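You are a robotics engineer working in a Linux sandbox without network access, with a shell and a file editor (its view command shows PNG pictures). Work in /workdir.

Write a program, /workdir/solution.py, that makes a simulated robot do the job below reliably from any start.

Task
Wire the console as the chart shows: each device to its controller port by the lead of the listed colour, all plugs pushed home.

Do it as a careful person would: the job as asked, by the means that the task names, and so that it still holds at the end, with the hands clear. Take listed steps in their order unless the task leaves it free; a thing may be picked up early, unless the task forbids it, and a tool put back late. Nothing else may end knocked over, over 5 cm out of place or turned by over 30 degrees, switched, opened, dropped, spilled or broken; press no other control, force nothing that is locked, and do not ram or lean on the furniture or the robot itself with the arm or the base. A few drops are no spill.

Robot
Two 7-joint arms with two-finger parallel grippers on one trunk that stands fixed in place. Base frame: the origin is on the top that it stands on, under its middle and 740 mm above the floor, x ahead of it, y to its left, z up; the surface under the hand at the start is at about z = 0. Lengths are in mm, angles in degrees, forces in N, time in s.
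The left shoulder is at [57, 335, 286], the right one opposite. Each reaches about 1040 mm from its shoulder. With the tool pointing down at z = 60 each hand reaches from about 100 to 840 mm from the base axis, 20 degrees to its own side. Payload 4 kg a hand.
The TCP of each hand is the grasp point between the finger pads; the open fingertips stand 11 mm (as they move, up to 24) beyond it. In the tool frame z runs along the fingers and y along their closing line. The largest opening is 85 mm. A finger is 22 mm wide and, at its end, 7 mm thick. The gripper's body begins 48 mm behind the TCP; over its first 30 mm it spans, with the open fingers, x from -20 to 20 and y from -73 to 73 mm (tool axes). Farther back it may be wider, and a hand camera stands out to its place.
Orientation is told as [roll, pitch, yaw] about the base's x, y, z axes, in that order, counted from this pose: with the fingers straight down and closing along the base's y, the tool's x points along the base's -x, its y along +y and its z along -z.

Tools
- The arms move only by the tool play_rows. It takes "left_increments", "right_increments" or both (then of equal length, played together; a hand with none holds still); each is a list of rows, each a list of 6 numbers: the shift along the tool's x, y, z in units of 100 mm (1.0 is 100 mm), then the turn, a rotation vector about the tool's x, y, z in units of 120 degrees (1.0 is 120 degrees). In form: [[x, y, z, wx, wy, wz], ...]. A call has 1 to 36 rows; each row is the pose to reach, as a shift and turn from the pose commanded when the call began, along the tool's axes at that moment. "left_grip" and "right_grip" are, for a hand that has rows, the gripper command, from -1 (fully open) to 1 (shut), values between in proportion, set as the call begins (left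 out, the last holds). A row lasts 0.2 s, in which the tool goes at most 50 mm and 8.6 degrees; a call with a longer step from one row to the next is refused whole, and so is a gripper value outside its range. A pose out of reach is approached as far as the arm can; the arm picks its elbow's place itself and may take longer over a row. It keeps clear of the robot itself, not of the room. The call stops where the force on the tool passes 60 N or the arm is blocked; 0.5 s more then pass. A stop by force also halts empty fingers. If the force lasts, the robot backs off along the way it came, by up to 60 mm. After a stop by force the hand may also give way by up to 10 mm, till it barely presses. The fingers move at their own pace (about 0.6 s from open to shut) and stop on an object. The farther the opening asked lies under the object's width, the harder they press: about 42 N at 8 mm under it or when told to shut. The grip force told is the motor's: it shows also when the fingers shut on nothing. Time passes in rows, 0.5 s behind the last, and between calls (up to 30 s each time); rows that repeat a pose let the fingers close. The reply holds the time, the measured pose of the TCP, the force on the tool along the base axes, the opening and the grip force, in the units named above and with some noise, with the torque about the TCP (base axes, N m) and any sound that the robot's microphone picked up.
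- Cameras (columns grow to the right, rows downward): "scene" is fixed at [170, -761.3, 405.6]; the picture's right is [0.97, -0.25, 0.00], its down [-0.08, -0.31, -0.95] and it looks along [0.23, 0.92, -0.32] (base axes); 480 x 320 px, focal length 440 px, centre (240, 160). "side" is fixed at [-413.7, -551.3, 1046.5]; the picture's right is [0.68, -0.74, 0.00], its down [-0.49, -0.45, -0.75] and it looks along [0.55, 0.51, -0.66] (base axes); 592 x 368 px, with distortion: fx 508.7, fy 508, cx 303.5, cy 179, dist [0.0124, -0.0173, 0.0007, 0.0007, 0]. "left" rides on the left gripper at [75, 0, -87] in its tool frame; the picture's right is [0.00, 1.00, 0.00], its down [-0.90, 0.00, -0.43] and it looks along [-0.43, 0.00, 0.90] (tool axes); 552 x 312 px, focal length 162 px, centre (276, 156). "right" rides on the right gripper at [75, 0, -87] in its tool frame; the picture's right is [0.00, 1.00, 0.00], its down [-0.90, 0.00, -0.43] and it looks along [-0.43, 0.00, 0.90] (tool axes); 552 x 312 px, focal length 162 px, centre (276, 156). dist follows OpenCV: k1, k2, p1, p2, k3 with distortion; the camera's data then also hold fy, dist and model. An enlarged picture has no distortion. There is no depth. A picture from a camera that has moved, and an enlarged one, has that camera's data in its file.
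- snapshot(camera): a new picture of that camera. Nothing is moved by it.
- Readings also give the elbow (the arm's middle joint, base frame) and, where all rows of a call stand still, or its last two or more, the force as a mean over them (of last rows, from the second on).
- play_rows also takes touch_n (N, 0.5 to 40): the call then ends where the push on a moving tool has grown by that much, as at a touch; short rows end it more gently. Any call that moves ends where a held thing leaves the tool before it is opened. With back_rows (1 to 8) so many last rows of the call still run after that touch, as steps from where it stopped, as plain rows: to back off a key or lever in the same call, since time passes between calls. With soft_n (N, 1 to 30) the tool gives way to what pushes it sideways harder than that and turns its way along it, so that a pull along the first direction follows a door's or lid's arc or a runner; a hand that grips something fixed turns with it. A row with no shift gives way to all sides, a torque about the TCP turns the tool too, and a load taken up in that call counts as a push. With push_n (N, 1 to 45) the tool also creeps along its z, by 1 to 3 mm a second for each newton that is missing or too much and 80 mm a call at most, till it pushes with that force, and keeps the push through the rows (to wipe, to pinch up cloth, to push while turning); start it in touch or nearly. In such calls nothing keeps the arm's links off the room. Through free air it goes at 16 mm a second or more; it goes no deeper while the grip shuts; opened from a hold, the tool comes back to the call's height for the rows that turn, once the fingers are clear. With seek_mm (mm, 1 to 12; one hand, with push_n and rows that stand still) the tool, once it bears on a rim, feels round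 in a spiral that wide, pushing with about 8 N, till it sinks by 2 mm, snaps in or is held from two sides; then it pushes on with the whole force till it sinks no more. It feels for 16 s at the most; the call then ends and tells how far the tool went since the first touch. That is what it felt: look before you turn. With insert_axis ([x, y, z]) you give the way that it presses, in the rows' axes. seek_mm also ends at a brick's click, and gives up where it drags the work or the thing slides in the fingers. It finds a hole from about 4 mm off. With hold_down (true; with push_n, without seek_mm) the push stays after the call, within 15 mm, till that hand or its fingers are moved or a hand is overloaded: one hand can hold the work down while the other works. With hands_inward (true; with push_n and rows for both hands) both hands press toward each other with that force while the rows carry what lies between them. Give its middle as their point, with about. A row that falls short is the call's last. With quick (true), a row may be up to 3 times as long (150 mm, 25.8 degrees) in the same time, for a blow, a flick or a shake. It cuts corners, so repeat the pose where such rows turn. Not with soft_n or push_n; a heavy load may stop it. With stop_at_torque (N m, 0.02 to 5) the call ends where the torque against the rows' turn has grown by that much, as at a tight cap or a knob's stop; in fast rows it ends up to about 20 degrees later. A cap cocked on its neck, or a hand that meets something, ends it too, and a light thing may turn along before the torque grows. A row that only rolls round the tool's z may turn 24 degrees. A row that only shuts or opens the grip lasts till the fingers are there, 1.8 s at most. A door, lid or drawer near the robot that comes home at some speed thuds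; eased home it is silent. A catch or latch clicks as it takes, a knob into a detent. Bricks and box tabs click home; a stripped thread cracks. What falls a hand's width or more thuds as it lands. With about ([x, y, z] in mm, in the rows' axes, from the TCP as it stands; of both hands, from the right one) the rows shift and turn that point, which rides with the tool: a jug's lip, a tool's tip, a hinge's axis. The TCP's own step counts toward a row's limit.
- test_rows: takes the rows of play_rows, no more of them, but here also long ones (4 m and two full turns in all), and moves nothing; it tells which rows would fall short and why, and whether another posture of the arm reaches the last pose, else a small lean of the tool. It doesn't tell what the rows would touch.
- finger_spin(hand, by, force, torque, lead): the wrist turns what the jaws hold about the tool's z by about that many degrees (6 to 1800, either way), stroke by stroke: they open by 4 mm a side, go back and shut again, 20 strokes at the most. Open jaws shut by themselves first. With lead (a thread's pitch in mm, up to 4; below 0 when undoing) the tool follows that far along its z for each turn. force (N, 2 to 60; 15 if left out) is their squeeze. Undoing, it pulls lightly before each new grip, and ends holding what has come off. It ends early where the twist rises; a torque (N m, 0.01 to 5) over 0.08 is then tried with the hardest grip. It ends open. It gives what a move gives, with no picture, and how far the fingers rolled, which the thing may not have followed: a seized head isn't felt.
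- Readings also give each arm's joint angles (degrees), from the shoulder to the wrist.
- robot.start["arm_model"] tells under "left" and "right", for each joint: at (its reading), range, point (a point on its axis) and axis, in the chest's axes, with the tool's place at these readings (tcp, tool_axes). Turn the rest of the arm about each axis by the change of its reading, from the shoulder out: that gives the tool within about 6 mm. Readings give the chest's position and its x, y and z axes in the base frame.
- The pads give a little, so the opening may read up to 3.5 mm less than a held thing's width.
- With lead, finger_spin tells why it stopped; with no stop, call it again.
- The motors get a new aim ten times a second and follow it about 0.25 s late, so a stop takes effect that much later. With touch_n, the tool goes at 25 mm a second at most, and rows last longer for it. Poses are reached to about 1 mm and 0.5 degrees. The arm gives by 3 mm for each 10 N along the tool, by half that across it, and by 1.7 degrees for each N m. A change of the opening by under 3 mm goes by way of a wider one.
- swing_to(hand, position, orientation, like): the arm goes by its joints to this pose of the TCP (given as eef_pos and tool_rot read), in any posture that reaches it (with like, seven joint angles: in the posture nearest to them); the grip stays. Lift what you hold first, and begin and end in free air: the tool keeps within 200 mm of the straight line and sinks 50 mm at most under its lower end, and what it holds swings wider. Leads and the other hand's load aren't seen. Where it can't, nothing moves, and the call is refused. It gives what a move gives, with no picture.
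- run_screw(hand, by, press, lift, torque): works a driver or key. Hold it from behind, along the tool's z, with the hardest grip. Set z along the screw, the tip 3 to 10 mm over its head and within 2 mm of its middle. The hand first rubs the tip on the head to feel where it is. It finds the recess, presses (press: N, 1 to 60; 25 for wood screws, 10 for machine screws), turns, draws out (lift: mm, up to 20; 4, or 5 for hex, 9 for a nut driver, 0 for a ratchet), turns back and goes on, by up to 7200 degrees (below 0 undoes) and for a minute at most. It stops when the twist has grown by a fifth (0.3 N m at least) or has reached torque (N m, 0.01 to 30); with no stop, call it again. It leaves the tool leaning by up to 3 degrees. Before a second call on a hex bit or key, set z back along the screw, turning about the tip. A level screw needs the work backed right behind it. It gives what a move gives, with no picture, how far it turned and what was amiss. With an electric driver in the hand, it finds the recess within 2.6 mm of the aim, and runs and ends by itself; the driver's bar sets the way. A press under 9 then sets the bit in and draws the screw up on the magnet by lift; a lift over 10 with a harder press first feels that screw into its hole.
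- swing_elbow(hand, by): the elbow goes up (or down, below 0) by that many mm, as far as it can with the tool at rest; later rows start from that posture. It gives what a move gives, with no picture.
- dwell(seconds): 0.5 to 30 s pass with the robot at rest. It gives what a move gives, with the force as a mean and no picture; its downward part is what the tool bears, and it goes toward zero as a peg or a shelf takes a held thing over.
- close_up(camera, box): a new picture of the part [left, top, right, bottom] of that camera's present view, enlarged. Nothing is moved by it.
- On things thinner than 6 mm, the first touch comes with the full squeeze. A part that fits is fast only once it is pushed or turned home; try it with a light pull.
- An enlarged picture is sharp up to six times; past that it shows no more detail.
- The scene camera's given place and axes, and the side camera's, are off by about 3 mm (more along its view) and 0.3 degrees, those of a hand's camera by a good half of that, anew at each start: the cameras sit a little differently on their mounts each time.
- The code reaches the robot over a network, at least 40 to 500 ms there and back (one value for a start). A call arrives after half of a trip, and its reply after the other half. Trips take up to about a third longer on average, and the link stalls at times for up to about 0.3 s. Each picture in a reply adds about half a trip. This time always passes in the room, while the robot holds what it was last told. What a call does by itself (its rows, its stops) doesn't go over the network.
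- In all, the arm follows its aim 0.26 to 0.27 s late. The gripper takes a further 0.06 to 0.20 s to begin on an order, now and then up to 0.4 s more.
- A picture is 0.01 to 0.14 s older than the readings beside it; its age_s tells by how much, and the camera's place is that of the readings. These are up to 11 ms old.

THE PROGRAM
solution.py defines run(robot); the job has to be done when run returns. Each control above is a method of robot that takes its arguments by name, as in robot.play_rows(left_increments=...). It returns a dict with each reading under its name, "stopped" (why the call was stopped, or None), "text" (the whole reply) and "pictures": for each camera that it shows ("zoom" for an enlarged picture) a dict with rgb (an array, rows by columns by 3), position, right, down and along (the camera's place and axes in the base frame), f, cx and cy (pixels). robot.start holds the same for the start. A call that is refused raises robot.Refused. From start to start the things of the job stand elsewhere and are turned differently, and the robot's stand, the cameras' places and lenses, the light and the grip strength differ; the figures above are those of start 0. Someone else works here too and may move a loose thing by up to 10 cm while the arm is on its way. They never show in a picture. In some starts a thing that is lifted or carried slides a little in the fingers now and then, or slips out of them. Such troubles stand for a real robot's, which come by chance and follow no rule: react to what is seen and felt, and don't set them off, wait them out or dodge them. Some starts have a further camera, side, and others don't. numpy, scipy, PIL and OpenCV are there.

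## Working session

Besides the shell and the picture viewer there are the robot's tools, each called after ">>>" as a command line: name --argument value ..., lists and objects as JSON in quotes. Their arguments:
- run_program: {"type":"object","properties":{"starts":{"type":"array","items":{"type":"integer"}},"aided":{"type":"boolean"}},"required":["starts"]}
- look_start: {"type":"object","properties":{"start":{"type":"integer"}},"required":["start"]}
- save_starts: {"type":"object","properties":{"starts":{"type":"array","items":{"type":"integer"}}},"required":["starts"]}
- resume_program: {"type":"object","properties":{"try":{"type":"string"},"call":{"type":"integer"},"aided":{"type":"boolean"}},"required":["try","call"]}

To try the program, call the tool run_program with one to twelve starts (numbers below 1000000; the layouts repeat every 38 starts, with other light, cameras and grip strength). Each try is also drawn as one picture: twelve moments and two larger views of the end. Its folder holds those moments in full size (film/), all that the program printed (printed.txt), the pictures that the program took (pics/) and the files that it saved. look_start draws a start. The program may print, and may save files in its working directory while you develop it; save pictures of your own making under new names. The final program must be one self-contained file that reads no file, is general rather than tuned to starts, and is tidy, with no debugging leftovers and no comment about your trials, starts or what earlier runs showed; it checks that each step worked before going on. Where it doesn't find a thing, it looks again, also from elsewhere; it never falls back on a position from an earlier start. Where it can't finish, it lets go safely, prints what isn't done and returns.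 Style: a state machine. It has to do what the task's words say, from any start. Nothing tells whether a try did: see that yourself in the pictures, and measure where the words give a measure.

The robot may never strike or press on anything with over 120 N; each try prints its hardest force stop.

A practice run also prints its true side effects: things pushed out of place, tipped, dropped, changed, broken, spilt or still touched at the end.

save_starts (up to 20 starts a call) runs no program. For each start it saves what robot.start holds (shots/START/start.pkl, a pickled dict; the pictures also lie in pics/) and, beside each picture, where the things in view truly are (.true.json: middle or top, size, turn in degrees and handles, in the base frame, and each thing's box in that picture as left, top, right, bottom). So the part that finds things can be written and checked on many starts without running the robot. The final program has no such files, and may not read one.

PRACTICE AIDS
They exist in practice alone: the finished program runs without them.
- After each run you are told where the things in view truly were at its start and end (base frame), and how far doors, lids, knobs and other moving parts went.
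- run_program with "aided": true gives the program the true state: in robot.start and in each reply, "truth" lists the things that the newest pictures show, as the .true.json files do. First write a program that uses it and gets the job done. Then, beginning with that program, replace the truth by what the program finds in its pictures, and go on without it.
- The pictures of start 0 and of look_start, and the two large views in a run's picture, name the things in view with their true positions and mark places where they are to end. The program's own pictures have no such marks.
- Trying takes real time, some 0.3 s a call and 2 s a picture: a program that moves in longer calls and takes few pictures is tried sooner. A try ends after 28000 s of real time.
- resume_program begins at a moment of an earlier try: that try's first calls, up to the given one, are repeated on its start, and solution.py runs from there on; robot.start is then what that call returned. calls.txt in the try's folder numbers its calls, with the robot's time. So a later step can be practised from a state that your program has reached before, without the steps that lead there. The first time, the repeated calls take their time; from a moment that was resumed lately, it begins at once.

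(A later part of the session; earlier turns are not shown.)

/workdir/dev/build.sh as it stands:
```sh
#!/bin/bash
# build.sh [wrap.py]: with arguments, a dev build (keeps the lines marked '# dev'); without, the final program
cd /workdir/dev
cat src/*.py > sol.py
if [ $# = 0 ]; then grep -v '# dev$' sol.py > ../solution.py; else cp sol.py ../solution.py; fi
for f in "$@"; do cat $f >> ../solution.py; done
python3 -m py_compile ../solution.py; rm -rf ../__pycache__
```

```bash
cd /workdir/runs; grep -n -B14 -A10 "Setback in 'carry'" 019_start17/printed.txt | cut -c1-170; cd ../dev; cat src/g_plan.py
```

```text
454-   detour 1.0
455-   detour 1.6
456-   skipped [230. 345. 335.]
457-   detour 0.6
458-   detour 1.0
459-   detour 1.6
460-   skipped [230. 345. 285.]
461-   detour 0.6
462-   detour 1.0
463-   detour 1.6
464-   skipped [310. 345. 285.]
465-   detour 0.6
466-   detour 1.0
467-   detour 1.6
468:Setback in 'carry': there is no free way for the arm.
469-   [329] swing_to REFUSED it found no way there; nothing moved
470-   [330] swing_to REFUSED it found no way there; nothing moved
471-   [331] swing_to REFUSED it found no way there; nothing moved
472-   [332] swing_to REFUSED it found no way there; nothing moved
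473-   [333] swing_to REFUSED it found no way there; nothing moved
474-   [334] swing_to REFUSED it found no way there; nothing moved
475-   detour 0.6
476-   [335] t=739.5 (5) swing l [151.8, 337.6, 546.2] F [-0.3, 0.4, -0.7] w 12.7 q [-13, -40, 22, 91, 160, -109, -7]
477-   [336] t=743.5 (5) swing l [192.5, 345.2, 526.5] F [-0.1, -0.1, -0.3] w 12.7 q [-7, -33, 30, 95, 157, -106, -66]
478-   [337] t=746.9 (4) swing l [209.9, 341.6, 582.0] F [-0.2, 0.8, 0.2] w 12.7 q [-2, -41, 36, 99, 146, -95, -114]


# ---------------------------------------------------------------- planning

PLUGGING_SLANTS = (35, 30, 42, 50)
CARRYING_SLANTS = (90, 70, 110, 50, 130, 35, 145)
BITE, STANDOFF, DROP, LIFT, HOVER, BACK = 5.3, 70.0, 18.0, 75.0, 95.0, 45.0
HANGING, LANDING, TRAIL, PIN_DOWN = 490.0, 335.0, 330.0, -89.0
IN_HOLE, PUSH, SPRING = 4.5, 28.0, 0.33
ANEW, HOPELESS = 300.0, 900.0


def grip_of(slant, flipped=False, back=0.0):
    """A plug in the tool frame, taken with the fingers at this angle to it and their tips just off the ground."""
    acute = np.radians(min(slant, 180 - slant))
    if slant in PLUGGING_SLANTS and not flipped:
        corner = FACE - 4.4 - 2 * PAD_HALF * np.sin(acute)
    else:
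        corner = (FACE + REAR) / 2 - np.sign(90.1 - slant) * min(BITE * (np.tan(acute) - 1 / np.tan(acute)) / 2, PAD_HALF)
    sine, cosine = np.sin(np.radians(slant)), np.cos(np.radians(slant))
    axis, up = np.array([sine, 0, cosine]), np.array([cosine, 0, -sine])
    middle = np.array([-PAD_HALF * np.sign(90.1 - slant), 0, FINGERTIP]) + BITE * up + (back - corner) * axis
    mirror = [-1 if flipped else 1, 1, 1]
    return Plug(middle * mirror, axis * mirror)


def on_cord(grip):
    """Whether this grip has the lead by its cord, behind the plug."""
    return (FINGERTIP * UP - grip.middle) @ grip.axis < REAR - PAD_HALF


def girths(grip):
    """The least and the most that the opening reads with a lead in this grip."""
    return (1.2, 7.0) if on_cord(grip) else (10.5, 15.5)


def taking_pose(plug, grip):
    """The hand's pose that holds a lying plug by this grip; also for many plugs at once."""
    axes = frame(-UP, plug.axis) @ frame(UP, grip.axis).T
    return plug.middle - axes @ grip.middle, axes


def seated_pose(socket, grip, side):
    """The hand's pose that has the held plug home in the socket, with the camera on the given side."""
    axes = frame(heading(side), -UP) @ frame(-UP, grip.axis).T
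    return socket - axes @ grip.at(FACE), axes


def standoff(position, axes, distance=STANDOFF):
    """Where the hand waits before it takes a plug, which it sees from there just beyond the fingertips."""
    if axes[2, 0] > 0.3:
        return position - distance * axes @ unit([0.15, 0, 1]) + DROP * UP
    return position - distance * axes @ unit([0.45, 0, 1])


def nearness(points, places):
    """The cost of being near places that have been tried before."""
    distances = np.linalg.norm(points[:, None, :2] - np.reshape(places, (-1, 3))[:, :2], axis=-1)
    return 250 * ramp(distances, 70, 20).sum(1)


@dataclass
class Step:
    """A way for the hand to work: its pose and opening, its grip, and the posture to begin from."""
    position: np.ndarray
    axes: np.ndarray
    width: float
    grip: Plug
    posture: np.ndarray
    cost: float

    @property
    def plug(self):
        return self.grip.to_base(self.position, self.axes)

    @property
    def level_axes(self):
        """The level directions toward the camera's side and across the fingers."""
        return unit(self.axes[:, :2].T * [1, 1, 0])


def best_of(steps, count=12):
    return sorted(steps, key=lambda step: step.cost)[:count]


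class Planner:
    """Chooses how to take, carry, lay down and plug in."""

    def __init__(self, room, table, hand):
        self.room, self.table, self.hand = room, table, hand
        self.failed, self.spurned = [], []

    def has_failed(self, position, axes):
        """Whether the hand has failed at this pose before."""
        return any(np.linalg.norm(position - step.position) < 7 and angle_between(axes.T, step.axes.T).max() < 20
                   for step in self.failed)

    def from_here(self, steps, weight=1.0):
        """The best of the steps, counting the way to them."""
        for step in steps:
            step.cost += weight * joint_travel(step.posture, self.hand.joints)
        return best_of(steps)

    def brush(self, position, axes, width):
        """The cost of the hand's brushing the cords of standing plugs."""
        return 3 * max(-hand_to_balls(position[None], axes[None], width, self.room.arches())[0], 0)

    def free_run(self, position, axes, width, way, clearance):
        """How far along a way, given as its end, the hand keeps this clearance."""
        path = position + np.outer(np.linspace(0, 1, 40), way)
        free = hand_fits(self.room, path, axes, width) > clearance
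        return path[max(np.argmin(np.r_[free, False]) - 1, 0)]

    # ---- taking

    def room_to_take(self, plug, grip):
        """The opening with which the hand fits around a lying plug, and the clearance it has then."""
        position, axes = taking_pose(plug, grip)
        above = position + DROP * UP
        path = np.vstack([position + np.outer([0, 0.5, 2], DROP * UP), np.linspace(above, standoff(position, axes), 4)])
        room = copy.copy(self.room)
        room.lying = [other for other in room.lying if np.linalg.norm(other.middle - plug.middle) > 9]
        widths = np.array([OPEN, AJAR]) - 8 * on_cord(grip)
        wide, narrow = (hand_fits(room, path, axes, width).min() for width in widths)
        return (widths[0], wide) if wide > min(3, narrow - 1) else (widths[1], narrow - 1)

    def takings(self, plug, grip, view=None):
        """The ways to take a lying plug by this grip."""
        position, axes = taking_pose(plug, grip)
        width, gap = self.room_to_take(plug, grip)
        if gap < 0 or self.has_failed(position, axes):
            return []
        cost = 15 * max(4 - gap, 0) + self.brush(position, axes, width)
        if view:
            tips = grid(np.arange(-PAD_HALF, 12, 4), np.outer((-1, 1), width / 2 + np.array([-3, 2, 7])).ravel(), (FINGERTIP,))
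            feet = position + tips @ axes.T
            feet = feet[feet[:, 2] < feet[:, 2].min() + 5]
            feet[:, 2] = plug.middle[2] - 4.5
            cost += 1500 * clutter(view, self.room, feet).mean()
        for distance in (STANDOFF, 0.55 * STANDOFF):
            wait = standoff(position, axes, distance)
            stances = self.hand.stances(wait, axes, [position, self.hand.arm.lifted(position, axes, LIFT)])
            if stances:
                return [Step(position, axes, width, grip, q, cost + strain + STANDOFF - distance) for q, strain in stances]
        return []

    def direct(self, plugs, name, view, cord_way):
        """The best ways to take one of the plugs so that it can be plugged in."""
        steps = []
        for slant in PLUGGING_SLANTS:
            grip = grip_of(slant)
            takings = [step for plug in plugs for step in self.takings(plug, grip, view)]
            ends = self.pluggings(name, grip, cord_way) if takings else []
            postures, costs = np.array([end.posture for end in ends]), np.array([end.cost for end in ends])
            for step in takings if ends else ():
                step.cost += (0.5 * joint_travel(step.posture, postures) + costs).min() + 5 * abs(slant - PLUGGING_SLANTS[0])
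                steps.append(step)
            if min((step.cost for step in steps), default=np.inf) < 150:
                break
        return self.from_here(steps, 0.3)

    def aside(self, plugs, view, back=0.0):
        """The best ways to take one of the plugs, or the cord this far behind it, only to lay it down elsewhere."""
        steps = []
        for plug, slant, flipped in itertools.product(plugs, CARRYING_SLANTS, (False, True)):
            for step in self.takings(plug, grip_of(slant, flipped, back), view):
                step.cost += 2 * abs(slant - 90)
                steps.append(step)
        return self.from_here(steps, 0.3)

    def pinches(self, plug, colour, view, reach):
        """The best ways to take the cord within reach of a plug."""
        steps = []
        for place in bare_cords(view, self.room, plug, colour, reach):
            for step in self.aside([place], view, PINCH):
                step.cost += ANEW + np.linalg.norm(place.middle - plug.middle)
                steps.append(step)
        return best_of(steps)

    def trouble(self, plug):
        """What it would cost to take a plug that lay like this: ANEW if only to lay it down again."""
        for slant in (35, 50):
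            steps = self.takings(plug, grip_of(slant))
            if steps:
                return min(best_of(steps)[0].cost + 5 * (slant - 35), ANEW - 50)
        return ANEW if any(self.takings(plug, grip_of(90, flipped)) for flipped in (False, True)) else HOPELESS

    # ---- plugging in

    def room_to_plug(self, position, axes):
        path = position + np.vstack([np.outer([0, 15, 30, 50, HOVER], UP), np.outer([-20, -BACK], axes[:, 2])])
        return hand_fits(self.room, path, axes, AJAR + 2).min()

    def may_plug_from_here(self, position, axes):
        strain = self.hand.strain_of_reaching(self.hand.joints[None], [position, position - BACK * axes[:, 2]], axes)
        return self.room_to_plug(position, axes) > -1 and np.isfinite(strain[0])

    def pluggings(self, name, grip, cord_way):
        """The ways to bring a held plug home; its cord leaves on the side away from the camera."""
        steps, socket, balls = [], self.room.socket(name), self.room.fixed_balls()
        for side in np.arange(0, 360, 15) + self.room.console.yaw:
            position, axes = seated_pose(socket, grip, side)
            gap = self.room_to_plug(position, axes)
            if gap > 1:
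                stances = self.hand.stances(position + HOVER * UP, axes, [position, position - BACK * axes[:, 2]])
                sight = segment_distance(balls[:, :3], socket, position + 22 * UP + axes @ CAMERA_AT) - balls[:, 3]
                cost = (15 * max(4 - gap, 0) + self.brush(position, axes, AJAR) + 10 * np.clip(8 - sight.min(), 0, 8)
                        + 0.004 * angle_between(-heading(side), cord_way) ** 2 + 300 * self.has_failed(position, axes)
                        + sum(200 * ramp(angle_between(heading(side), way), 90, 30) for at, way in self.spurned if at == name))
                steps += [Step(position, axes, AJAR + 2, grip, q, cost + strain) for q, strain in stances]
        return steps

    def passings(self, point, grip, goal, pitch):
        """Postures, best first, in which the held plug's cord hangs near the point; the plug is best at this pitch."""
        found, costs = [], []
        for side, tilt in grid(np.arange(0, 360, 20), (PIN_DOWN, -45, 0)):
            level = np.cos(np.radians(tilt))
            plug = Plug(point + (30 + 20 * level) * heading(side) + (FACE + 64 * level) * UP, heading(side, tilt))
            found.append(self.hand.arm.postures(*taking_pose(plug, grip)))
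            costs += [3 * abs(tilt - pitch)] * len(found[-1])
        q = np.vstack(found)
        if not len(q):
            return q
        order = np.argsort(np.hypot(joint_travel(q, self.hand.joints), joint_travel(q, goal)) + self.hand.strain(q) + costs)
        return q[order[self.hand.gap(q)[order] > 20]][:6]

    # ---- laying down

    def spots(self, colour, least):
        """Points of the table with this much room around them, and the room that each has."""
        points = self.room.console.to_base(grid(np.arange(-460, 421, 20), np.arange(-320, 321, 20), (RADIUS,)))
        free = np.minimum(self.table.room_at(points, colour), self.room.to_furniture(points + 70 * UP) - 45)
        keep = (free > least) & ~self.room.on_console(points, least)
        return points[keep], free[keep]

    def landing(self, colour, names, avoid):
        """Which socket the first plug of a lead goes to, and how the other one is to land on the way there.

        The farther socket had best come first, as the cord's loop will fall beyond it.
        """
        points, free = self.spots(colour, 10)
        retake, choices = grip_of(PLUGGING_SLANTS[0]), []
        for name in names:
            away = (points - self.room.socket(name)) * [1, 1, 0]
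            plugs, reach = Plug(points, unit(away)), np.linalg.norm(away, axis=1)
            costs = 5 * np.maximum(75 - free, 0) + 1.5 * np.abs(reach - 0.63 * CORD) + nearness(points, avoid)
            costs[(reach > 0.74 * CORD) | (reach < 0.35 * CORD)] += HOPELESS
            costs[self.hand.arm.slack(plugs.at(TIP) + HANGING * UP, TOOL_DOWN) < -30] += HOPELESS
            order = np.argsort(costs)[:80]
            pose = taking_pose(plugs[order], retake)
            awkward = (self.hand.arm.slack(*pose) < 30) | (hand_fits(self.room, *pose, OPEN) < 3)
            for k in order[np.argsort(costs[order] + ANEW / 2 * awkward)[:8]]:
                short = Plug(plugs[k].at(-30), plugs[k].axis)
                troubles = [self.trouble(plug) for plug in (plugs[k].turned(-30), short, plugs[k].turned(30))]
                choices.append((costs[k] + np.mean(troubles) - SOCKETS[name][0], name, plugs[k]))
        if not choices:
            raise Setback("there is no room on the table for the lead")
        return min(choices, key=lambda choice: choice[0])[1:]

    def layings(self, colour, grip, anchor, avoid, drift):
        """The best ways to lay the held plug on bare table so that it can be taken at a slant.

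        A plug stays as it is laid only if its cord trails behind it: from the anchor, or else from
        the place where the other plug is landed first. Even so it turns by the drift when let go.
        """
        points, free = self.spots(colour, 18)
        azimuths = np.arange(0, 360, 20)
        plugs = Plug(points.repeat(len(azimuths), 0), np.tile(heading(azimuths), (len(points), 1)))
        costs = 6 * np.maximum(50 - free.repeat(len(azimuths)), 0) + nearness(plugs.middle, avoid)
        if anchor is None:
            trail = plugs.middle - np.multiply.outer(np.linspace(0.2, 1, 5) * TRAIL, plugs.axis)
            bare = self.table.room_at(trail[-1], colour)
            costs += 3 * np.maximum(50 - bare, 0) + 0.2 * np.linalg.norm(trail[-1] - self.hand.pose[0], axis=1)
            costs[(bare < 8) | self.room.on_console(trail, 30).any(0) | (self.room.to_furniture(trail + 70 * UP) < 50).any(0)
                  | (self.hand.arm.slack(trail[-1] + HANGING * UP, TOOL_DOWN) < 10)] = np.inf
        else:
            drawn = (plugs.middle - anchor) * [1, 1, 0]
            reach, askew = np.linalg.norm(drawn, axis=1), angle_between(plugs.axis, drawn)
            costs += 4 * np.maximum(askew - 10, 0) + 1.5 * np.abs(reach - 0.7 * CORD)
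            costs[(reach > 0.8 * CORD) | (askew > 45)] = np.inf
        retake, resting = grip_of(PLUGGING_SLANTS[0]), plugs.turned(drift)
        for pose, least in ((taking_pose(resting, retake), 35), (taking_pose(plugs, grip), 15)):
            costs[self.hand.arm.slack(*pose) < least] = np.inf
        steps, places = [], 0
        for batch in np.array_split(np.argsort(costs)[:np.isfinite(costs).sum()], 30):
            for k in batch[hand_fits(self.room, *taking_pose(resting[batch], retake), OPEN + 16) > 5] if len(batch) else ():
                ways = self.takings(plugs[k], grip)
                if not ways or self.trouble(resting[k]) >= ANEW:
                    continue
                trouble = np.mean([self.trouble(resting[k].turned(angle)) for angle in (-25, 25)])
                for step in ways:
                    step.cost += costs[k] + 2 * trouble
                steps, places = steps + ways, places + 1
                if places > 24:
                    return self.from_here(steps, 0.3)
        return self.from_here(steps, 0.3)
```

```bash
cd /workdir/runs; sed -n 432,456p 019_start17/printed.txt | cut -c1-170; sed -n 478,500p 019_start17/printed.txt | cut -c1-170; cd ../dev; sed -n 112,274p src/b_motion.py
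```

```text
   console 0.69 5 0.1
   [313] t=690.4 (2) swing l [270.5, 192.8, 283.0] F [0.7, 0.2, -0.3] w 21.8 q [-70, -34, -70, 111, 156, -83, 88]
   [314] close_up
   [315] snapshot
   found [(-238.0, 159.0, 6.0, 24), (-226.0, 113.0, 6.0, 28)]
   [316] t=697.5 (3) swing l [378.4, 314.0, 66.3] F [0.1, -0.4, -0.5] w 21.8 q [-41, 55, 12, 137, 101, -67, 15]
Taking green at [-238.  159.] slant 30 cost 298 True 
   [317] close_up
   near 1.0 [0.5 1. ] 1.0
   [318] t=701.2 (2) play_ l [412.2, 258.2, 40.6] F [0.4, 0.8, -0.3] w 25.7 q [-33, 61, 5, 139, 84, -65, 22]
   [319] t=703.2 (1) play_ l [413.1, 260.3, 22.2] F [-0.2, -0.4, -0.4] w 25.7 q [-33, 64, 5, 137, 83, -66, 24]
   [320] t=704.4 (1) play_ l [413.2, 260.4, 22.3] F [0.3, -1.2, 0.2] w 12.7 q [-33, 64, 5, 138, 83, -66, 24]
   [321] t=705.9 (2) play_ l [426.5, 272.1, 97.9] F [-0.3, -0.3, 0.2] w 12.7 q [-34, 48, 5, 138, 92, -63, 7]
   landing IN 2 [-340.  -20.] 175
   [322] swing_to REFUSED it found no way there; nothing moved
   [323] swing_to REFUSED it found no way there; nothing moved
   [324] swing_to REFUSED it found no way there; nothing moved
   [325] swing_to REFUSED it found no way there; nothing moved
   [326] t=714.5 (6) swing l [409.0, 287.0, 310.1] F [-0.2, 0.1, -0.9] w 12.7 q [-42, 19, -6, 116, 128, -82, 34]
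   [327] t=718.1 (5) swing l [391.5, 301.1, 522.5] F [-0.4, 0.5, -0.4] w 12.7 q [-43, -10, -19, 82, 151, -94, 59]
   [328] t=720.8 (4) swing l [186.1, 361.2, 522.6] F [0.3, 0.7, 0.2] w 12.7 q [-26, -34, 15, 93, 163, -105, 53]
   detour 0.6
   detour 1.0
   detour 1.6
   skipped [230. 345. 335.]
   [337] t=746.9 (4) swing l [209.9, 341.6, 582.0] F [-0.2, 0.8, 0.2] w 12.7 q [-2, -41, 36, 99, 146, -95, -114]
   [338] t=749.7 (3) swing l [512.2, 280.7, 581.6] F [0.0, 0.1, -1.0] w 12.7 q [22, -8, 40, 90, 132, -67, -112]
   [339] t=753.5 (4) swing l [503.7, 274.7, 426.8] F [-0.2, -0.1, -0.1] w 12.7 q [4, 10, 40, 104, 114, -86, -67]
   [340] t=757.9 (5) swing l [380.4, 329.4, 246.4] F [-0.1, -0.1, -0.6] w 12.7 q [18, 27, 60, 106, 141, -93, -2]
   [341] t=762.2 (6) swing l [257.4, 385.5, 66.8] F [-0.3, -0.7, 0.7] w 12.7 q [44, 81, 69, 106, 152, -87, 66]
   laying 1 [-440.  -60.] -117 196
   [342] t=763.6 (2) play_ l [197.3, 406.4, 39.6] F [-0.2, -0.8, -0.3] w 12.7 q [44, 84, 66, 117, 148, -76, 70]
   [343] t=765.4 (3) play_ l [196.2, 407.9, 23.5] F [-0.1, 0.1, 0.8] w 12.7 q [44, 85, 64, 117, 146, -75, 69]
   [344] t=766.4 (1) play_ l [196.1, 407.9, 23.5] F [-0.7, -0.6, 0.3] w 26.2 q [44, 85, 64, 117, 146, -75, 69]
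   [345] t=767.6 (1) play_ l [197.2, 407.0, 98.5] F [-0.3, 0.0, 0.1] w 26.2 q [46, 77, 72, 119, 155, -79, 72]
   [346] t=776.0 (4) swing l [240.0, 413.6, 233.1] F [0.9, 0.3, 0.2] w 26.2 q [-119, -25, -70, 124, 162, -71, 58]
   [347] close_up
   [348] snapshot
   drift -27
   found [(-437.0, -62.0, 6.0, -144)]
   [349] t=782.5 (3) swing l [236.7, 382.4, 153.2] F [0.7, 0.3, 0.1] w 26.2 q [-33, 27, 11, 123, 162, -70, 67]
   [350] t=787.8 (3) swing l [233.0, 351.2, 73.3] F [0.1, 0.4, -0.2] w 26.2 q [68, 75, 70, 120, 152, -72, 72]
Taking green at [-437.  -62.] slant 35 cost 256 True 
   [351] close_up
   near 1.0 [ 0.5 -0.2] 1.0
   [352] t=791.4 (2) play_ l [189.7, 396.9, 42.8] F [0.5, 0.4, -0.2] w 26.2 q [65, 78, 65, 130, 146, -58, 78]
   [353] t=793.4 (1) play_ l [189.8, 396.9, 24.7] F [-0.7, -0.4, 0.1] w 26.2 q [65, 81, 63, 130, 143, -58, 78]
   [354] t=794.6 (1) play_ l [189.8, 396.8, 24.6] F [-0.3, -0.6, 0.0] w 12.7 q [65, 81, 63, 130, 143, -58, 78]
        return True

    def note_obstacle(self, goal):
        """Keeps the arm in future from where its forearm and hand were heading."""
        tcp, _, joints, _ = self.arm.forward([self.joints, goal])
        here, there = np.stack([joints[:, 3:6:2].mean(1), joints[:, 5], tcp], 1)
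        ahead = here + 60 * unit(there - here)
        self.room.posts += [(a, b, 10) for a, b in zip(ahead, ahead[1:])]

    def gap(self, q):
        """Clearance of the whole arm, with what it holds, in each posture."""
        tcp, tool = self.arm.forward(q)[:2]
        points = hand_points(OPEN)
        if self.load:
            points = np.vstack([points, self.load.plug.at(TIP)])
        points = placed(points, tcp, tool)
        balls = np.vstack([self.room.balls(), self.room.arches()])
        return np.minimum.reduce([self.room.to_ground(points).min(1) - 10, self.room.to_furniture(points).min(1),
                                  hand_to_balls(tcp, tool, OPEN, balls), links_gap(self.room, self.arm, q)])

    def winds_cord(self, tcp, tool):
        """Whether the hand turns its held plug's pin past the way that the cord is tied, which wraps it round a finger."""
        ahead, aside, _ = np.einsum("nij,ni->jn", tool, self.load.anchor - tcp)
        return bool(((ahead[1:] * np.sign(self.load.plug.axis[0]) > 0.35 * CORD) & (aside[1:] * aside[:-1] < 0)).any())

    def passable(self, vias, may_wind=False):
        """Whether swings through these postures stay clear, near their straight lines and within the cord's reach."""
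        legs = [np.linspace(a, b, int(np.abs(b - a).max() / 4) + 3) for a, b in zip(vias, vias[1:])]
        if not self.arm.is_handy(vias[1:]).all():
            return False
        tcp, tool = self.arm.forward(np.vstack(legs))[:2]
        for track in np.split(tcp, np.cumsum([len(leg) for leg in legs[:-1]], dtype=int)):
            if (segment_distance(track, track[0], track[-1] + 1e-3).max() > (60 if self.load else 150)
                    or track[:, 2].min() < min(track[0, 2], track[-1, 2]) - 35):
                return False
        if self.load and self.load.anchor is not None:
            stretch = np.linalg.norm(tcp - self.load.anchor, axis=1)
            if stretch.max() > max(0.8 * CORD, stretch[0] + 5, stretch[-1] + 5) or not may_wind and self.winds_cord(tcp, tool):
                return False
        gap = self.gap(np.vstack(legs))
        near_ends = [gap[end] - 3 + 0.1 * np.linalg.norm(tcp - tcp[end], axis=1) for end in (0, -1)]
        return bool((gap >= np.minimum(np.minimum(*near_ends), 25)).all())

    def route(self, goal):
        """The postures of a plain arch to the goal, the goal among them, or None."""
        ends = self.arm.forward([self.joints, goal])[0]
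        for count, rise in ((1, 0), (2, 0), (2, 50), (3, 30), (3, 90), (4, 60), (4, 160)):
            vias = np.linspace(self.joints, goal, count + 1)
            if count > 1:
                vias[1:-1] = self.arm.refine(vias[1:-1], np.linspace(*ends, count + 1)[1:-1] + rise * UP, steps=6)
            if self.passable(vias):
                return vias[1:]
        return None

    def waypoints(self, goals, spread, count=900):
        """Free postures, scattered by chance about the ways to the goals."""
        ends, share = goals[self.dice.integers(len(goals), size=count)], self.dice.uniform(-0.1, 1.1, (count, 1)).clip(0, 1)
        chance = spread * self.dice.normal(size=(count, 11))
        start = self.pose[0]
        track = start + share * (self.arm.forward(ends)[0] - start) + 35 * chance[:, 7:10] + 80 * np.abs(chance[:, 10:]) * UP
        q = self.arm.refine(self.joints + share * (ends - self.joints) + 25 * chance[:, :7], track, steps=6)
        tcp = self.arm.forward(q)[0]
        keep = self.arm.is_handy(q) & (self.gap(q) > 18) & (np.linalg.norm(tcp - track, axis=1) < 40)
        if self.load and self.load.anchor is not None:
            keep &= np.linalg.norm(tcp - self.load.anchor, axis=1) < 0.8 * CORD
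        return q[keep]

    def detour(self, goals, spread, may_wind):
        """Goes to one of the goals over a net of waypoints, and returns its index, or None if the net has no way."""
        nodes = np.vstack([goals, self.joints, self.waypoints(goals, spread)])
        lengths = joint_travel(nodes[:, None], nodes) + 25
        net, here, clear = csr_matrix(lengths * (cdist(nodes, nodes, "chebyshev") < 65)), len(goals), set()
        for _ in range(400):
            totals, previous = csgraph.dijkstra(net, indices=here, return_predecessors=True, limit=5000)
            path = [np.argmin(totals[:len(goals)] + 15 * np.arange(len(goals)))]
            if np.isinf(totals[path[0]]):
                break
            while path[0] != here:
                path.insert(0, previous[path[0]])
            legs = list(zip(path, path[1:]))
            clear |= {leg for leg in legs if leg not in clear and self.passable(nodes[list(leg)], may_wind)}
            while clear.issuperset(legs):
                if not legs:
                    return here
                if self.follow([nodes[legs[0][1]]]):
                    here = legs.pop(0)[1]
                else:
                    clear.remove(legs[0])
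            for leg in set(legs) - clear:
                net[leg] = np.inf
        return None

    def travel(self, goals):
        """Goes to one of the postures, the earlier in the list the better, and returns its index."""
        for index, goal in enumerate(goals):
            vias = self.route(goal)
            if vias is not None and self.follow(vias):
                return index
        for spread in (0.6, 1.0, 1.6) if len(goals) else ():
            print("   detour", spread)  # dev
            index = self.detour(np.array(goals), spread, may_wind=spread > 1)
            if index is not None:
                return index
        raise NoWay("there is no free way for the arm")

    def strain(self, q):
        """How awkward each posture is, in the units of joint travel."""
        return (6 * np.maximum(22 - self.arm.margin(q), 0) + 4 * np.maximum(20 - np.abs(q[:, 5]), 0)
                + 0.8 * np.maximum(np.abs(q[:, 2]) - 35, 0)
                + 1.5 * np.maximum(70 - links_gap(self.room, self.arm, q), 0))

    def strain_of_reaching(self, q, positions, axes):
        """The strain of straight moves from each posture to each of these positions; infinite if one isn't free."""
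        strain = np.zeros(len(q))
        for position in positions:
            free = np.isfinite(strain)
            if free.any():
                there = self.arm.refine(q[free], position, axes, steps=4)
                gap, bend = links_gap(self.room, self.arm, there), there[:, 5] * np.sign(q[free, 5])
                fits = ((self.arm.margin(there) > 6) & (gap > 4) & (bend > 4) & (np.abs(there - q[free]).max(1) < 45)
                        & (np.linalg.norm(self.arm.forward(there)[0] - position, axis=1) < 1))
                strain[free] = np.maximum(strain[free], np.where(fits, 3 * (20 - np.minimum(gap, 1.3 * bend)), np.inf))
        return strain

    def stances(self, position, axes, goals):
        """Postures at a pose from which straight moves to each of the goals are free, each with its strain."""
        q = self.arm.postures(position, axes)
        if len(q):
            q = q[links_gap(self.room, self.arm, q) > 6]
        strains = self.strain(q) + self.strain_of_reaching(q, goals, axes) if len(q) else ()
        return [(posture, strain) for posture, strain in zip(q, strains) if np.isfinite(strain)]

    def stances_to_look(self, eye, points, across=None):
        """Postures, best first, that have the camera at the eye and the points in clear view.

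        With across, those come first in which the picture's right points that way.
        """
        sight = unit(unit(points - eye).mean(0))
        found, costs = [np.zeros((0, 7))], [np.zeros(0)]
        for azimuth, dip in grid(np.arange(0, 360, 20), (-0.15, -0.4)):
            axes = frame(heading(azimuth) + 0.01 * UP, sight) @ frame(np.array([1.0, 0, 0]), np.array([dip, 0, 1])).T
            hidden = 1 - in_clear_view((points - eye) @ axes @ CAMERA_AXES).mean()
            q = self.arm.postures(eye - axes @ CAMERA_AT, axes) if hidden < 0.5 else []
            if len(q):
                found.append(q)
                askew = 0 if across is None else angle_between(axes[:, 1], across)
                costs.append(1500 * hidden + 3 * askew + joint_travel(q, self.joints))
        q, cost = np.vstack(found), np.concatenate(costs)
        if not len(q):
            return q
        order = np.argsort(cost + self.strain(q))
        return q[order[self.gap(q)[order] > 20]]


def in_clear_view(local):
    """Whether points, in the camera's frame, are in its picture and not behind the fingers."""
    x, y = np.moveaxis(local[..., :2] / np.maximum(local[..., 2:], 1.0), -1, 0)
    return (np.abs(x) < 1.68) & (np.abs(y) < 0.94) & (y < 0.055 + 0.42 * np.maximum(np.abs(x) - 0.22, 0))


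def joint_travel(a, b):
    """How long the way between postures is; one on which the wrist bends over to its other side counts as longer."""
    return np.linalg.norm((a - b) * [1, 1, 0.7, 1, 0.8, 1, 0.8], axis=-1) + 40 * (a[..., 5] * b[..., 5] < 0)
```

```bash
cd /workdir/dev; ./build.sh wrap.py; python3 -c "import ast;ast.parse(open('/workdir/solution.py').read())"
```

```text
(no output)
```

>>> run_program --starts '[58,25,26,27,38,40,42,50]'

```text
start 58: the program ran to its end; ended at 1070 s after 547 calls; force stops 0; side effects: none; picture: runs/020_start58/film.png
truly, at the start (base frame, mm): green lead middle [407.0, 277.0, 2.0]; green plug middle [390.0, 159.0, 7.0], turned -136.0 degrees; green plug middle [424.0, 159.0, 7.0], turned -5.0 degrees; yellow lead middle [151.0, 275.0, 2.0]; yellow plug middle [110.0, 163.0, 7.0], turned -20.0 degrees; yellow plug middle [144.0, 156.0, 7.0], turned -46.0 degrees; blue lead middle [491.0, 313.0, 2.0]; blue plug middle [483.0, 194.0, 7.0], turned -172.0 degrees; blue plug middle [517.0, 196.0, 7.0], turned -3.0 degrees; white lead middle [320.0, 272.0, 2.0]; white plug middle [317.0, 152.0, 7.0], turned -129.0 degrees; white plug middle [352.0, 157.0, 7.0], turned 2.0 degrees; red lead middle [225.0, 267.0, 2.0]; red plug middle [198.0, 151.0, 7.0], turned -161.0 degrees; red plug middle [232.0, 148.0, 7.0], turned -8.0 degrees; wiring chart middle [552.0, -82.0, 133.0], turned -90.0 degrees
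truly, at the end (base frame, mm): green lead middle [308.0, -1.0, 78.0]; green plug middle [311.0, 46.0, 58.0], turned 16.0 degrees; green plug middle [238.0, 2.0, 58.0], turned -141.0 degrees; yellow lead middle [349.0, -74.0, 67.0]; yellow plug middle [323.0, -15.0, 58.0], turned -110.0 degrees; yellow plug middle [253.0, -70.0, 58.0], turned -88.0 degrees; blue lead middle [251.0, -39.0, 70.0]; blue plug middle [336.0, -75.0, 58.0], turned 7.0 degrees; blue plug middle [230.0, 39.0, 58.0], turned 27.0 degrees; white lead middle [346.0, -214.0, 60.0]; white plug middle [278.0, -186.0, 58.0], turned 106.0 degrees; white plug middle [349.0, -136.0, 58.0], turned -80.0 degrees; red lead middle [292.0, -206.0, 64.0]; red plug middle [263.0, -114.0, 58.0], turned 84.0 degrees; red plug middle [362.0, -197.0, 58.0], turned -164.0 degrees; wiring console middle [297.0, -84.0, 32.0], turned -78.0 degrees
truly, parts that move: door lever turns from 0 (shut) to 40 (open) degrees: -0 at the start, -0 to -0 on the way, -0 at the end
                                                                                                                                                                                                                                                                                                                                                                                                                                                                                                                                                                                                                                                                                                                                                                                                                                                                                                                                                                                                                                                                                                                                                                                                                                                                                                                                                                                                             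                                                                                                                                                                                                                                                                                                                                                                                                                                                                                                                                                                                                                                                                                                                                                                                                                                                                                                                                                                                                                                                                                                                                                                           real 1484 s

start 25: the program ran to its end; ended at 1001 s after 534 calls; force stops 0; side effects: none; picture: runs/020_start25/film.png
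truly, at the start (base frame, mm): green lead middle [414.0, 347.0, 3.0]; green plug middle [388.0, 228.0, 6.0], turned -5.0 degrees; green plug middle [425.0, 231.0, 7.0], turned -8.0 degrees; yellow lead middle [169.0, 325.0, 2.0]; yellow plug middle [152.0, 207.0, 7.0], turned -8.0 degrees; yellow plug middle [187.0, 207.0, 7.0], turned -34.0 degrees; blue lead middle [475.0, 276.0, 2.0]; blue plug middle [492.0, 157.0, 7.0], turned -162.0 degrees; blue plug middle [525.0, 169.0, 7.0], turned 13.0 degrees; white lead middle [339.0, 267.0, 2.0]; white plug middle [323.0, 149.0, 7.0], turned -135.0 degrees; white plug middle [358.0, 150.0, 7.0], turned -3.0 degrees; red lead middle [261.0, 272.0, 2.0]; red plug middle [246.0, 153.0, 7.0], turned -155.0 degrees; red plug middle [281.0, 154.0, 7.0], turned -2.0 degrees; door lever middle [722.0, 712.0, 281.0], turned to -0.0 degrees (shut 0.0, open 40.0)
truly, at the end (base frame, mm): green lead middle [273.0, -10.0, 98.0]; green plug middle [351.0, 55.0, 58.0], turned -123.0 degrees; green plug middle [269.0, 35.0, 58.0], turned 164.0 degrees; yellow lead middle [253.0, -60.0, 75.0]; yellow plug middle [346.0, -6.0, 58.0], turned -122.0 degrees; yellow plug middle [263.0, -39.0, 58.0], turned 136.0 degrees; blue lead middle [301.0, -53.0, 72.0]; blue plug middle [341.0, -68.0, 58.0], turned -93.0 degrees; blue plug middle [272.0, 72.0, 58.0], turned -155.0 degrees; white lead middle [283.0, -183.0, 66.0]; white plug middle [253.0, -157.0, 58.0], turned 31.0 degrees; white plug middle [335.0, -130.0, 58.0], turned -56.0 degrees; red lead middle [238.0, -175.0, 72.0]; red plug middle [259.0, -84.0, 58.0], turned 138.0 degrees; red plug middle [330.0, -192.0, 58.0], turned -172.0 degrees; wiring console middle [301.0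, -65.0, 32.0], turned -95.0 degrees
truly, parts that move: door lever turns from 0 (shut) to 40 (open) degrees: -0 at the start, -0 to -0 on the way, -0 at the end
                                                                                                                                                                                                                                                                                                                                                                                                                                                                                                                                                                                                                                                                                                                                                                                                                                                                                                                                                                                                                                                                                                                                                                                                                                                                                                                                                                                                                                                                                                                                                                                                                                                                                                                                                                                                                                                                                                                                                                                                                                                                                                                                                                                                                                                                                                                          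                                                                                                                                                                                                                                                              real 1418 s

start 26: the program ran to its end; ended at 843 s after 468 calls; force stops 0; side effects: none; picture: runs/020_start26/film.png
truly, at the start (base frame, mm): green lead middle [449.0, 498.0, 5.0]; green plug middle [438.0, 377.0, 6.0], turned -180.0 degrees; green plug middle [458.0, 384.0, 7.0], turned -179.0 degrees; yellow lead middle [162.0, 487.0, 2.0]; yellow plug middle [137.0, 370.0, 7.0], turned -17.0 degrees; yellow plug middle [172.0, 368.0, 7.0], turned -17.0 degrees; blue lead middle [474.0, 517.0, 3.0]; blue plug middle [517.0, 405.0, 7.0], turned 28.0 degrees; blue plug middle [547.0, 422.0, 7.0], turned 24.0 degrees; white lead middle [391.0, 536.0, 2.0]; white plug middle [369.0, 419.0, 7.0], turned -96.0 degrees; white plug middle [404.0, 418.0, 7.0], turned -8.0 degrees; red lead middle [244.0, 445.0, 2.0]; red plug middle [278.0, 331.0, 7.0], turned -131.0 degrees; red plug middle [310.0, 346.0, 7.0], turned 22.0 degrees; wiring console middle [341.0, 107.0, 32.0], turned -87.0 degrees
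truly, at the end (base frame, mm): green lead middle [267.0, 204.0, 82.0]; green plug middle [374.0, 233.0, 58.0], turned -74.0 degrees; green plug middle [295.0, 201.0, 58.0], turned -156.0 degrees; yellow lead middle [367.0, 105.0, 68.0]; yellow plug middle [377.0, 171.0, 58.0], turned 133.0 degrees; yellow plug middle [300.0, 127.0, 58.0], turned -142.0 degrees; blue lead middle [286.0, 190.0, 85.0]; blue plug middle [381.0, 109.0, 58.0], turned 15.0 degrees; blue plug middle [293.0, 238.0, 58.0], turned -129.0 degrees; white lead middle [366.0, -27.0, 67.0]; white plug middle [384.0, 47.0, 58.0], turned 143.0 degrees; white plug middle [307.0, 8.0, 58.0], turned -160.0 degrees; red lead middle [308.0, -18.0, 72.0]; red plug middle [302.0, 82.0, 58.0], turned -121.0 degrees; red plug middle [388.0, -15.0, 58.0], turned -175.0 degrees; wiring console middle [341.0, 107.0, 32.0], turned -87.0 degrees
                                                                                                                                                                                                                                                                                                                                                                                                                                                                                                                                                                                                                                                                                                                                                                                                                                                                                                                                                                                                                                                                                                                                                                                                                                                                                                                                                                                                                                                                                                                                            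                                                                                                                                                                                                                                                                                                                                                                                                                                                                                                                                                                                                                                                                                                                                                                                                                                                                                                                                                                                                                                            real 1166 s

start 27: the program ran to its end; ended at 910 s after 455 calls; force stops 0; side effects: none; picture: runs/020_start27/film.png
truly, at the start (base frame, mm): green lead middle [464.0, 405.0, 2.0]; green plug middle [440.0, 288.0, 7.0], turned -139.0 degrees; green plug middle [475.0, 286.0, 7.0], turned -8.0 degrees; yellow lead middle [290.0, 363.0, 2.0]; yellow plug middle [205.0, 281.0, 7.0], turned 152.0 degrees; yellow plug middle [233.0, 259.0, 7.0], turned -165.0 degrees; blue lead middle [558.0, 444.0, 2.0]; blue plug middle [515.0, 333.0, 7.0], turned 171.0 degrees; blue plug middle [549.0, 325.0, 7.0], turned -19.0 degrees; white lead middle [392.0, 380.0, 2.0]; white plug middle [373.0, 262.0, 7.0], turned -137.0 degrees; white plug middle [408.0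, 262.0, 7.0], turned -5.0 degrees; red lead middle [284.0, 421.0, 4.0]; red plug middle [294.0, 300.0, 7.0], turned 164.0 degrees; red plug middle [327.0, 312.0, 7.0], turned 167.0 degrees; wiring console middle [349.0, 36.0, 32.0], turned -87.0 degrees
truly, at the end (base frame, mm): green lead middle [338.0, 181.0, 83.0]; green plug middle [383.0, 162.0, 58.0], turned -85.0 degrees; green plug middle [304.0, 131.0, 58.0], turned -42.0 degrees; yellow lead middle [300.0, 82.0, 78.0]; yellow plug middle [308.0, 57.0, 58.0], turned -143.0 degrees; yellow plug middle [386.0, 100.0, 58.0], turned 83.0 degrees; blue lead middle [325.0, 122.0, 80.0]; blue plug middle [389.0, 38.0, 58.0], turned 0.0 degrees; blue plug middle [303.0, 168.0, 58.0], turned 75.0 degrees; white lead middle [394.0, -93.0, 64.0]; white plug middle [392.0, -24.0, 58.0], turned -92.0 degrees; white plug middle [313.0, -62.0, 58.0], turned 73.0 degrees; red lead middle [313.0, -74.0, 67.0]; red plug middle [310.0, 12.0, 58.0], turned -164.0 degrees; red plug middle [394.0, -86.0, 58.0], turned -67.0 degrees; wiring console middle [349.0, 36.0, 32.0], turned -87.0 degrees
truly, parts that move: door lever turns from 0 (shut) to 40 (open) degrees: -0 at the start, -0 to -0 on the way, -0 at the end
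                                                                                                                                                                                                                                                                                                                                                                                                                                                                                                                                                                                                                                                                                                                                                                                                                                                                                                                                                                                                                                                                                                                                                                                                                                                                                                                                                                                                                                                                                                                                                                                                                                                                                                                                                                                                                                                                                                                                                                                                                                                                                                                                                                                                                                                                                                                                                                                                                                                                                                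                                                                                        real 1150 s

start 38: the program ran to its end; ended at 1279 s after 623 calls; force stops 0; side effects: none; picture: runs/020_start38/film.png
truly, at the start (base frame, mm): green lead middle [415.0, 288.0, 2.0]; green plug middle [388.0, 171.0, 7.0], turned -140.0 degrees; green plug middle [423.0, 169.0, 7.0], turned -9.0 degrees; yellow lead middle [162.0, 309.0, 2.0]; yellow plug middle [145.0, 191.0, 7.0], turned -8.0 degrees; yellow plug middle [180.0, 192.0, 7.0], turned -33.0 degrees; blue lead middle [520.0, 275.0, 2.0]; blue plug middle [541.0, 157.0, 7.0], turned -158.0 degrees; blue plug middle [574.0, 168.0, 7.0], turned 12.0 degrees; white lead middle [335.0, 311.0, 2.0]; white plug middle [318.0, 193.0, 7.0], turned -136.0 degrees; white plug middle [353.0, 193.0, 7.0], turned -4.0 degrees; red lead middle [240.0, 310.0, 2.0]; red plug middle [248.0, 190.0, 7.0], turned -144.0 degrees; red plug middle [282.0, 198.0, 7.0], turned 9.0 degrees; wiring console middle [286.0, -64.0, 32.0], turned -103.0 degrees
truly, at the end (base frame, mm): green lead middle [327.0, -7.0, 83.0]; green plug middle [268.0, 39.0, 58.0], turned 148.0 degrees; green plug middle [352.0, 48.0, 58.0], turned 50.0 degrees; yellow lead middle [293.0, -88.0, 83.0]; yellow plug middle [252.0, -33.0, 58.0], turned -174.0 degrees; yellow plug middle [338.0, -12.0, 58.0], turned -85.0 degrees; blue lead middle [364.0, 15.0, 76.0]; blue plug middle [325.0, -73.0, 58.0], turned -103.0 degrees; blue plug middle [276.0, 75.0, 58.0], turned 94.0 degrees; white lead middle [288.0, -198.0, 67.0]; white plug middle [311.0, -133.0, 58.0], turned -100.0 degrees; white plug middle [226.0, -149.0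, 58.0], turned 144.0 degrees; red lead middle [257.0, -181.0, 98.0]; red plug middle [242.0, -77.0, 58.0], turned 94.0 degrees; red plug middle [297.0, -193.0, 58.0], turned 162.0 degrees; wiring console middle [286.0, -64.0, 32.0], turned -103.0 degrees
truly, parts that move: door lever turns from 0 (shut) to 40 (open) degrees: -0 at the start, -0 to -0 on the way, -0 at the end
                                                                                                                                                                                                                                                                                                                                                                                                                                                                                                                                                                                                                                                                                                                                                                                                                                                                                                                                                                                                                                                                                                                                                                                                                                                                                                                                                                                                                                                                                                                                                                                                                                                                                                                                                                                                                                                                                                                                                                                                                                                                                               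                                                                                                                                                                                                                                                                                                                                                                                                                                                                                         real 1639 s

start 40: the program ran to its end; ended at 841 s after 445 calls; force stops 0; side effects: none; picture: runs/020_start40/film.png
truly, at the start (base frame, mm): green lead middle [455.0, 497.0, 2.0]; green plug middle [440.0, 379.0, 7.0], turned -135.0 degrees; green plug middle [475.0, 380.0, 7.0], turned -3.0 degrees; yellow lead middle [216.0, 541.0, 2.0]; yellow plug middle [222.0, 422.0, 7.0], turned 3.0 degrees; yellow plug middle [257.0, 429.0, 7.0], turned -22.0 degrees; blue lead middle [629.0, 476.0, 2.0]; blue plug middle [572.0, 371.0, 7.0], turned 164.0 degrees; blue plug middle [605.0, 359.0, 7.0], turned -27.0 degrees; white lead middle [396.0, 502.0, 2.0]; white plug middle [373.0, 385.0, 7.0], turned -139.0 degrees; white plug middle [408.0, 383.0, 7.0], turned -7.0 degrees; red lead middle [317.0, 544.0, 2.0]; red plug middle [300.0, 426.0, 7.0], turned -164.0 degrees; red plug middle [334.0, 426.0, 7.0], turned -3.0 degrees; wiring chart middle [594.0, 103.0, 133.0], turned -90.0 degrees
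truly, at the end (base frame, mm): green lead middle [347.0, 240.0, 83.0]; green plug middle [393.0, 276.0, 58.0], turned -100.0 degrees; green plug middle [310.0, 261.0, 58.0], turned -60.0 degrees; yellow lead middle [381.0, 210.0, 69.0]; yellow plug middle [298.0, 188.0, 58.0], turned -136.0 degrees; yellow plug middle [383.0, 215.0, 58.0], turned -101.0 degrees; blue lead middle [350.0, 226.0, 77.0]; blue plug middle [315.0, 298.0, 58.0], turned -100.0 degrees; blue plug middle [374.0, 154.0, 58.0], turned 54.0 degrees; white lead middle [316.0, 15.0, 71.0]; white plug middle [280.0, 71.0, 58.0], turned -130.0 degrees; white plug middle [365.0, 92.0, 58.0], turned -32.0 degrees; red lead middle [279.0, 79.0, 89.0]; red plug middle [292.0, 144.0, 58.0], turned 135.0 degrees; red plug middle [355.0, 31.0, 58.0], turned 165.0 degrees; wiring console middle [334.0, 160.0, 32.0], turned -99.0 degrees
                                                                                                                                                                                                                                                                                                                                                                                                                                                                                                                                                                                                                                                                                                                                                                                                                                                                                                                                                                                                                                                                                                                                                                                                                                                                                                                                                                                                                                                                                                                                              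                                                                                                                                                                                                                                                                                                                                                                                                                                                                                                                                                                                                                                                                                                                                                                                                                                                                                                                                                                                                                                          real 1220 s

start 42: the program ran to its end; ended at 1065 s after 559 calls; force stops 0; side effects: none; picture: runs/020_start42/film.png
truly, at the start (base frame, mm): green lead middle [466.0, 544.0, 2.0]; green plug middle [441.0, 428.0, 7.0], turned -129.0 degrees; green plug middle [476.0, 425.0, 7.0], turned -8.0 degrees; yellow lead middle [286.0, 543.0, 3.0]; yellow plug middle [222.0, 442.0, 6.0], turned -25.0 degrees; yellow plug middle [253.0, 428.0, 6.0], turned -19.0 degrees; blue lead middle [534.0, 562.0, 2.0]; blue plug middle [558.0, 445.0, 7.0], turned -156.0 degrees; blue plug middle [590.0, 457.0, 7.0], turned 10.0 degrees; white lead middle [375.0, 531.0, 2.0]; white plug middle [367.0, 412.0, 7.0], turned -140.0 degrees; white plug middle [401.0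, 414.0, 7.0], turned -1.0 degrees; red lead middle [317.0, 557.0, 4.0]; red plug middle [303.0, 438.0, 6.0], turned 177.0 degrees; red plug middle [332.0, 441.0, 6.0], turned 177.0 degrees; wiring console middle [377.0, 157.0, 32.0], turned -90.0 degrees
truly, at the end (base frame, mm): green lead middle [370.0, 283.0, 78.0]; green plug middle [417.0, 281.0, 58.0], turned -25.0 degrees; green plug middle [337.0, 254.0, 58.0], turned -8.0 degrees; yellow lead middle [407.0, 157.0, 65.0]; yellow plug middle [417.0, 219.0, 58.0], turned 140.0 degrees; yellow plug middle [337.0, 180.0, 58.0], turned -140.0 degrees; blue lead middle [379.0, 258.0, 81.0]; blue plug middle [337.0, 290.0, 58.0], turned -102.0 degrees; blue plug middle [417.0, 157.0, 58.0], turned 9.0 degrees; white lead middle [395.0, 21.0, 59.0]; white plug middle [417.0, 95.0, 58.0], turned 156.0 degrees; white plug middle [337.0, 60.0, 58.0], turned -128.0 degrees; red lead middle [364.0, 31.0, 68.0]; red plug middle [337.0, 134.0, 58.0], turned 76.0 degrees; red plug middle [418.0, 33.0, 58.0], turned -66.0 degrees; wiring console middle [377.0, 157.0, 32.0], turned -90.0 degrees
                                                                                                                                                                                                                                                                                                                                                                                                                                                                                                                                                                                                                                                                                                                                                                                                                                                                                                                                                                                                                                                                                                                                                                                                                                                                                   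                                                                                                                                                                                                                                                                                                                                                                                                                                                                                                                                                                                                                                                                                                                                                                                                                                                                                                                                                                                                                                                                                                                                                                                                                                                                                                     real 1569 s

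start 50: the program ran to its end; ended at 978 s after 468 calls; force stops 0; side effects: none; picture: runs/020_start50/film.png
truly, at the start (base frame, mm): green lead middle [542.0, 266.0, 2.0]; green plug middle [453.0, 188.0, 7.0], turned -177.0 degrees; green plug middle [479.0, 165.0, 7.0], turned -45.0 degrees; yellow lead middle [399.0, 486.0, 2.0]; yellow plug middle [340.0, 383.0, 7.0], turned -35.0 degrees; yellow plug middle [373.0, 370.0, 7.0], turned -34.0 degrees; blue lead middle [620.0, 217.0, 2.0]; blue plug middle [521.0, 151.0, 7.0], turned 136.0 degrees; blue plug middle [544.0, 125.0, 7.0], turned -55.0 degrees; white lead middle [516.0, 325.0, 2.0]; white plug middle [420.0, 254.0, 7.0], turned -109.0 degrees; white plug middle [445.0, 229.0, 7.0], turned -50.0 degrees; red lead middle [431.0, 379.0, 2.0]; red plug middle [331.0, 314.0, 7.0], turned 156.0 degrees; red plug middle [354.0, 288.0, 7.0], turned -52.0 degrees; wiring console middle [242.0, 97.0, 32.0], turned -142.0 degrees
truly, at the end (base frame, mm): green lead middle [309.0, 164.0, 91.0]; green plug middle [365.0, 141.0, 58.0], turned -152.0 degrees; green plug middle [294.0, 188.0, 58.0], turned 108.0 degrees; yellow lead middle [245.0, 66.0, 76.0]; yellow plug middle [236.0, 142.0, 58.0], turned -176.0 degrees; yellow plug middle [316.0, 104.0, 58.0], turned -115.0 degrees; blue lead middle [252.0, 159.0, 92.0]; blue plug middle [267.0, 65.0, 58.0], turned 150.0 degrees; blue plug middle [323.0, 210.0, 58.0], turned 71.0 degrees; white lead middle [128.0, 29.0, 73.0]; white plug middle [218.0, 27.0, 58.0], turned -174.0 degrees; white plug middle [142.0, 69.0, 58.0], turned -29.0 degrees; red lead middle [124.0, 61.0, 79.0]; red plug middle [200.0, 115.0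, 58.0], turned 88.0 degrees; red plug middle [169.0, -11.0, 58.0], turned -132.0 degrees; wiring console middle [242.0, 97.0, 32.0], turned -142.0 degrees
                                                                                                                                                                                                                                                                                                                                                                                                                                                                                                                                                                                                                                                                                                                                                                                                                                                                                                                                                                                                                                                                                                                                                                                                                                                                                                                                                                                                                                                                                                                                                                                                                                                                                                                                                                                                                                                                                                                                                                                                                                                                                                                                                                                                                                                                                                                                    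                                                                                                                                                                                                                                                    real 1295 s
```

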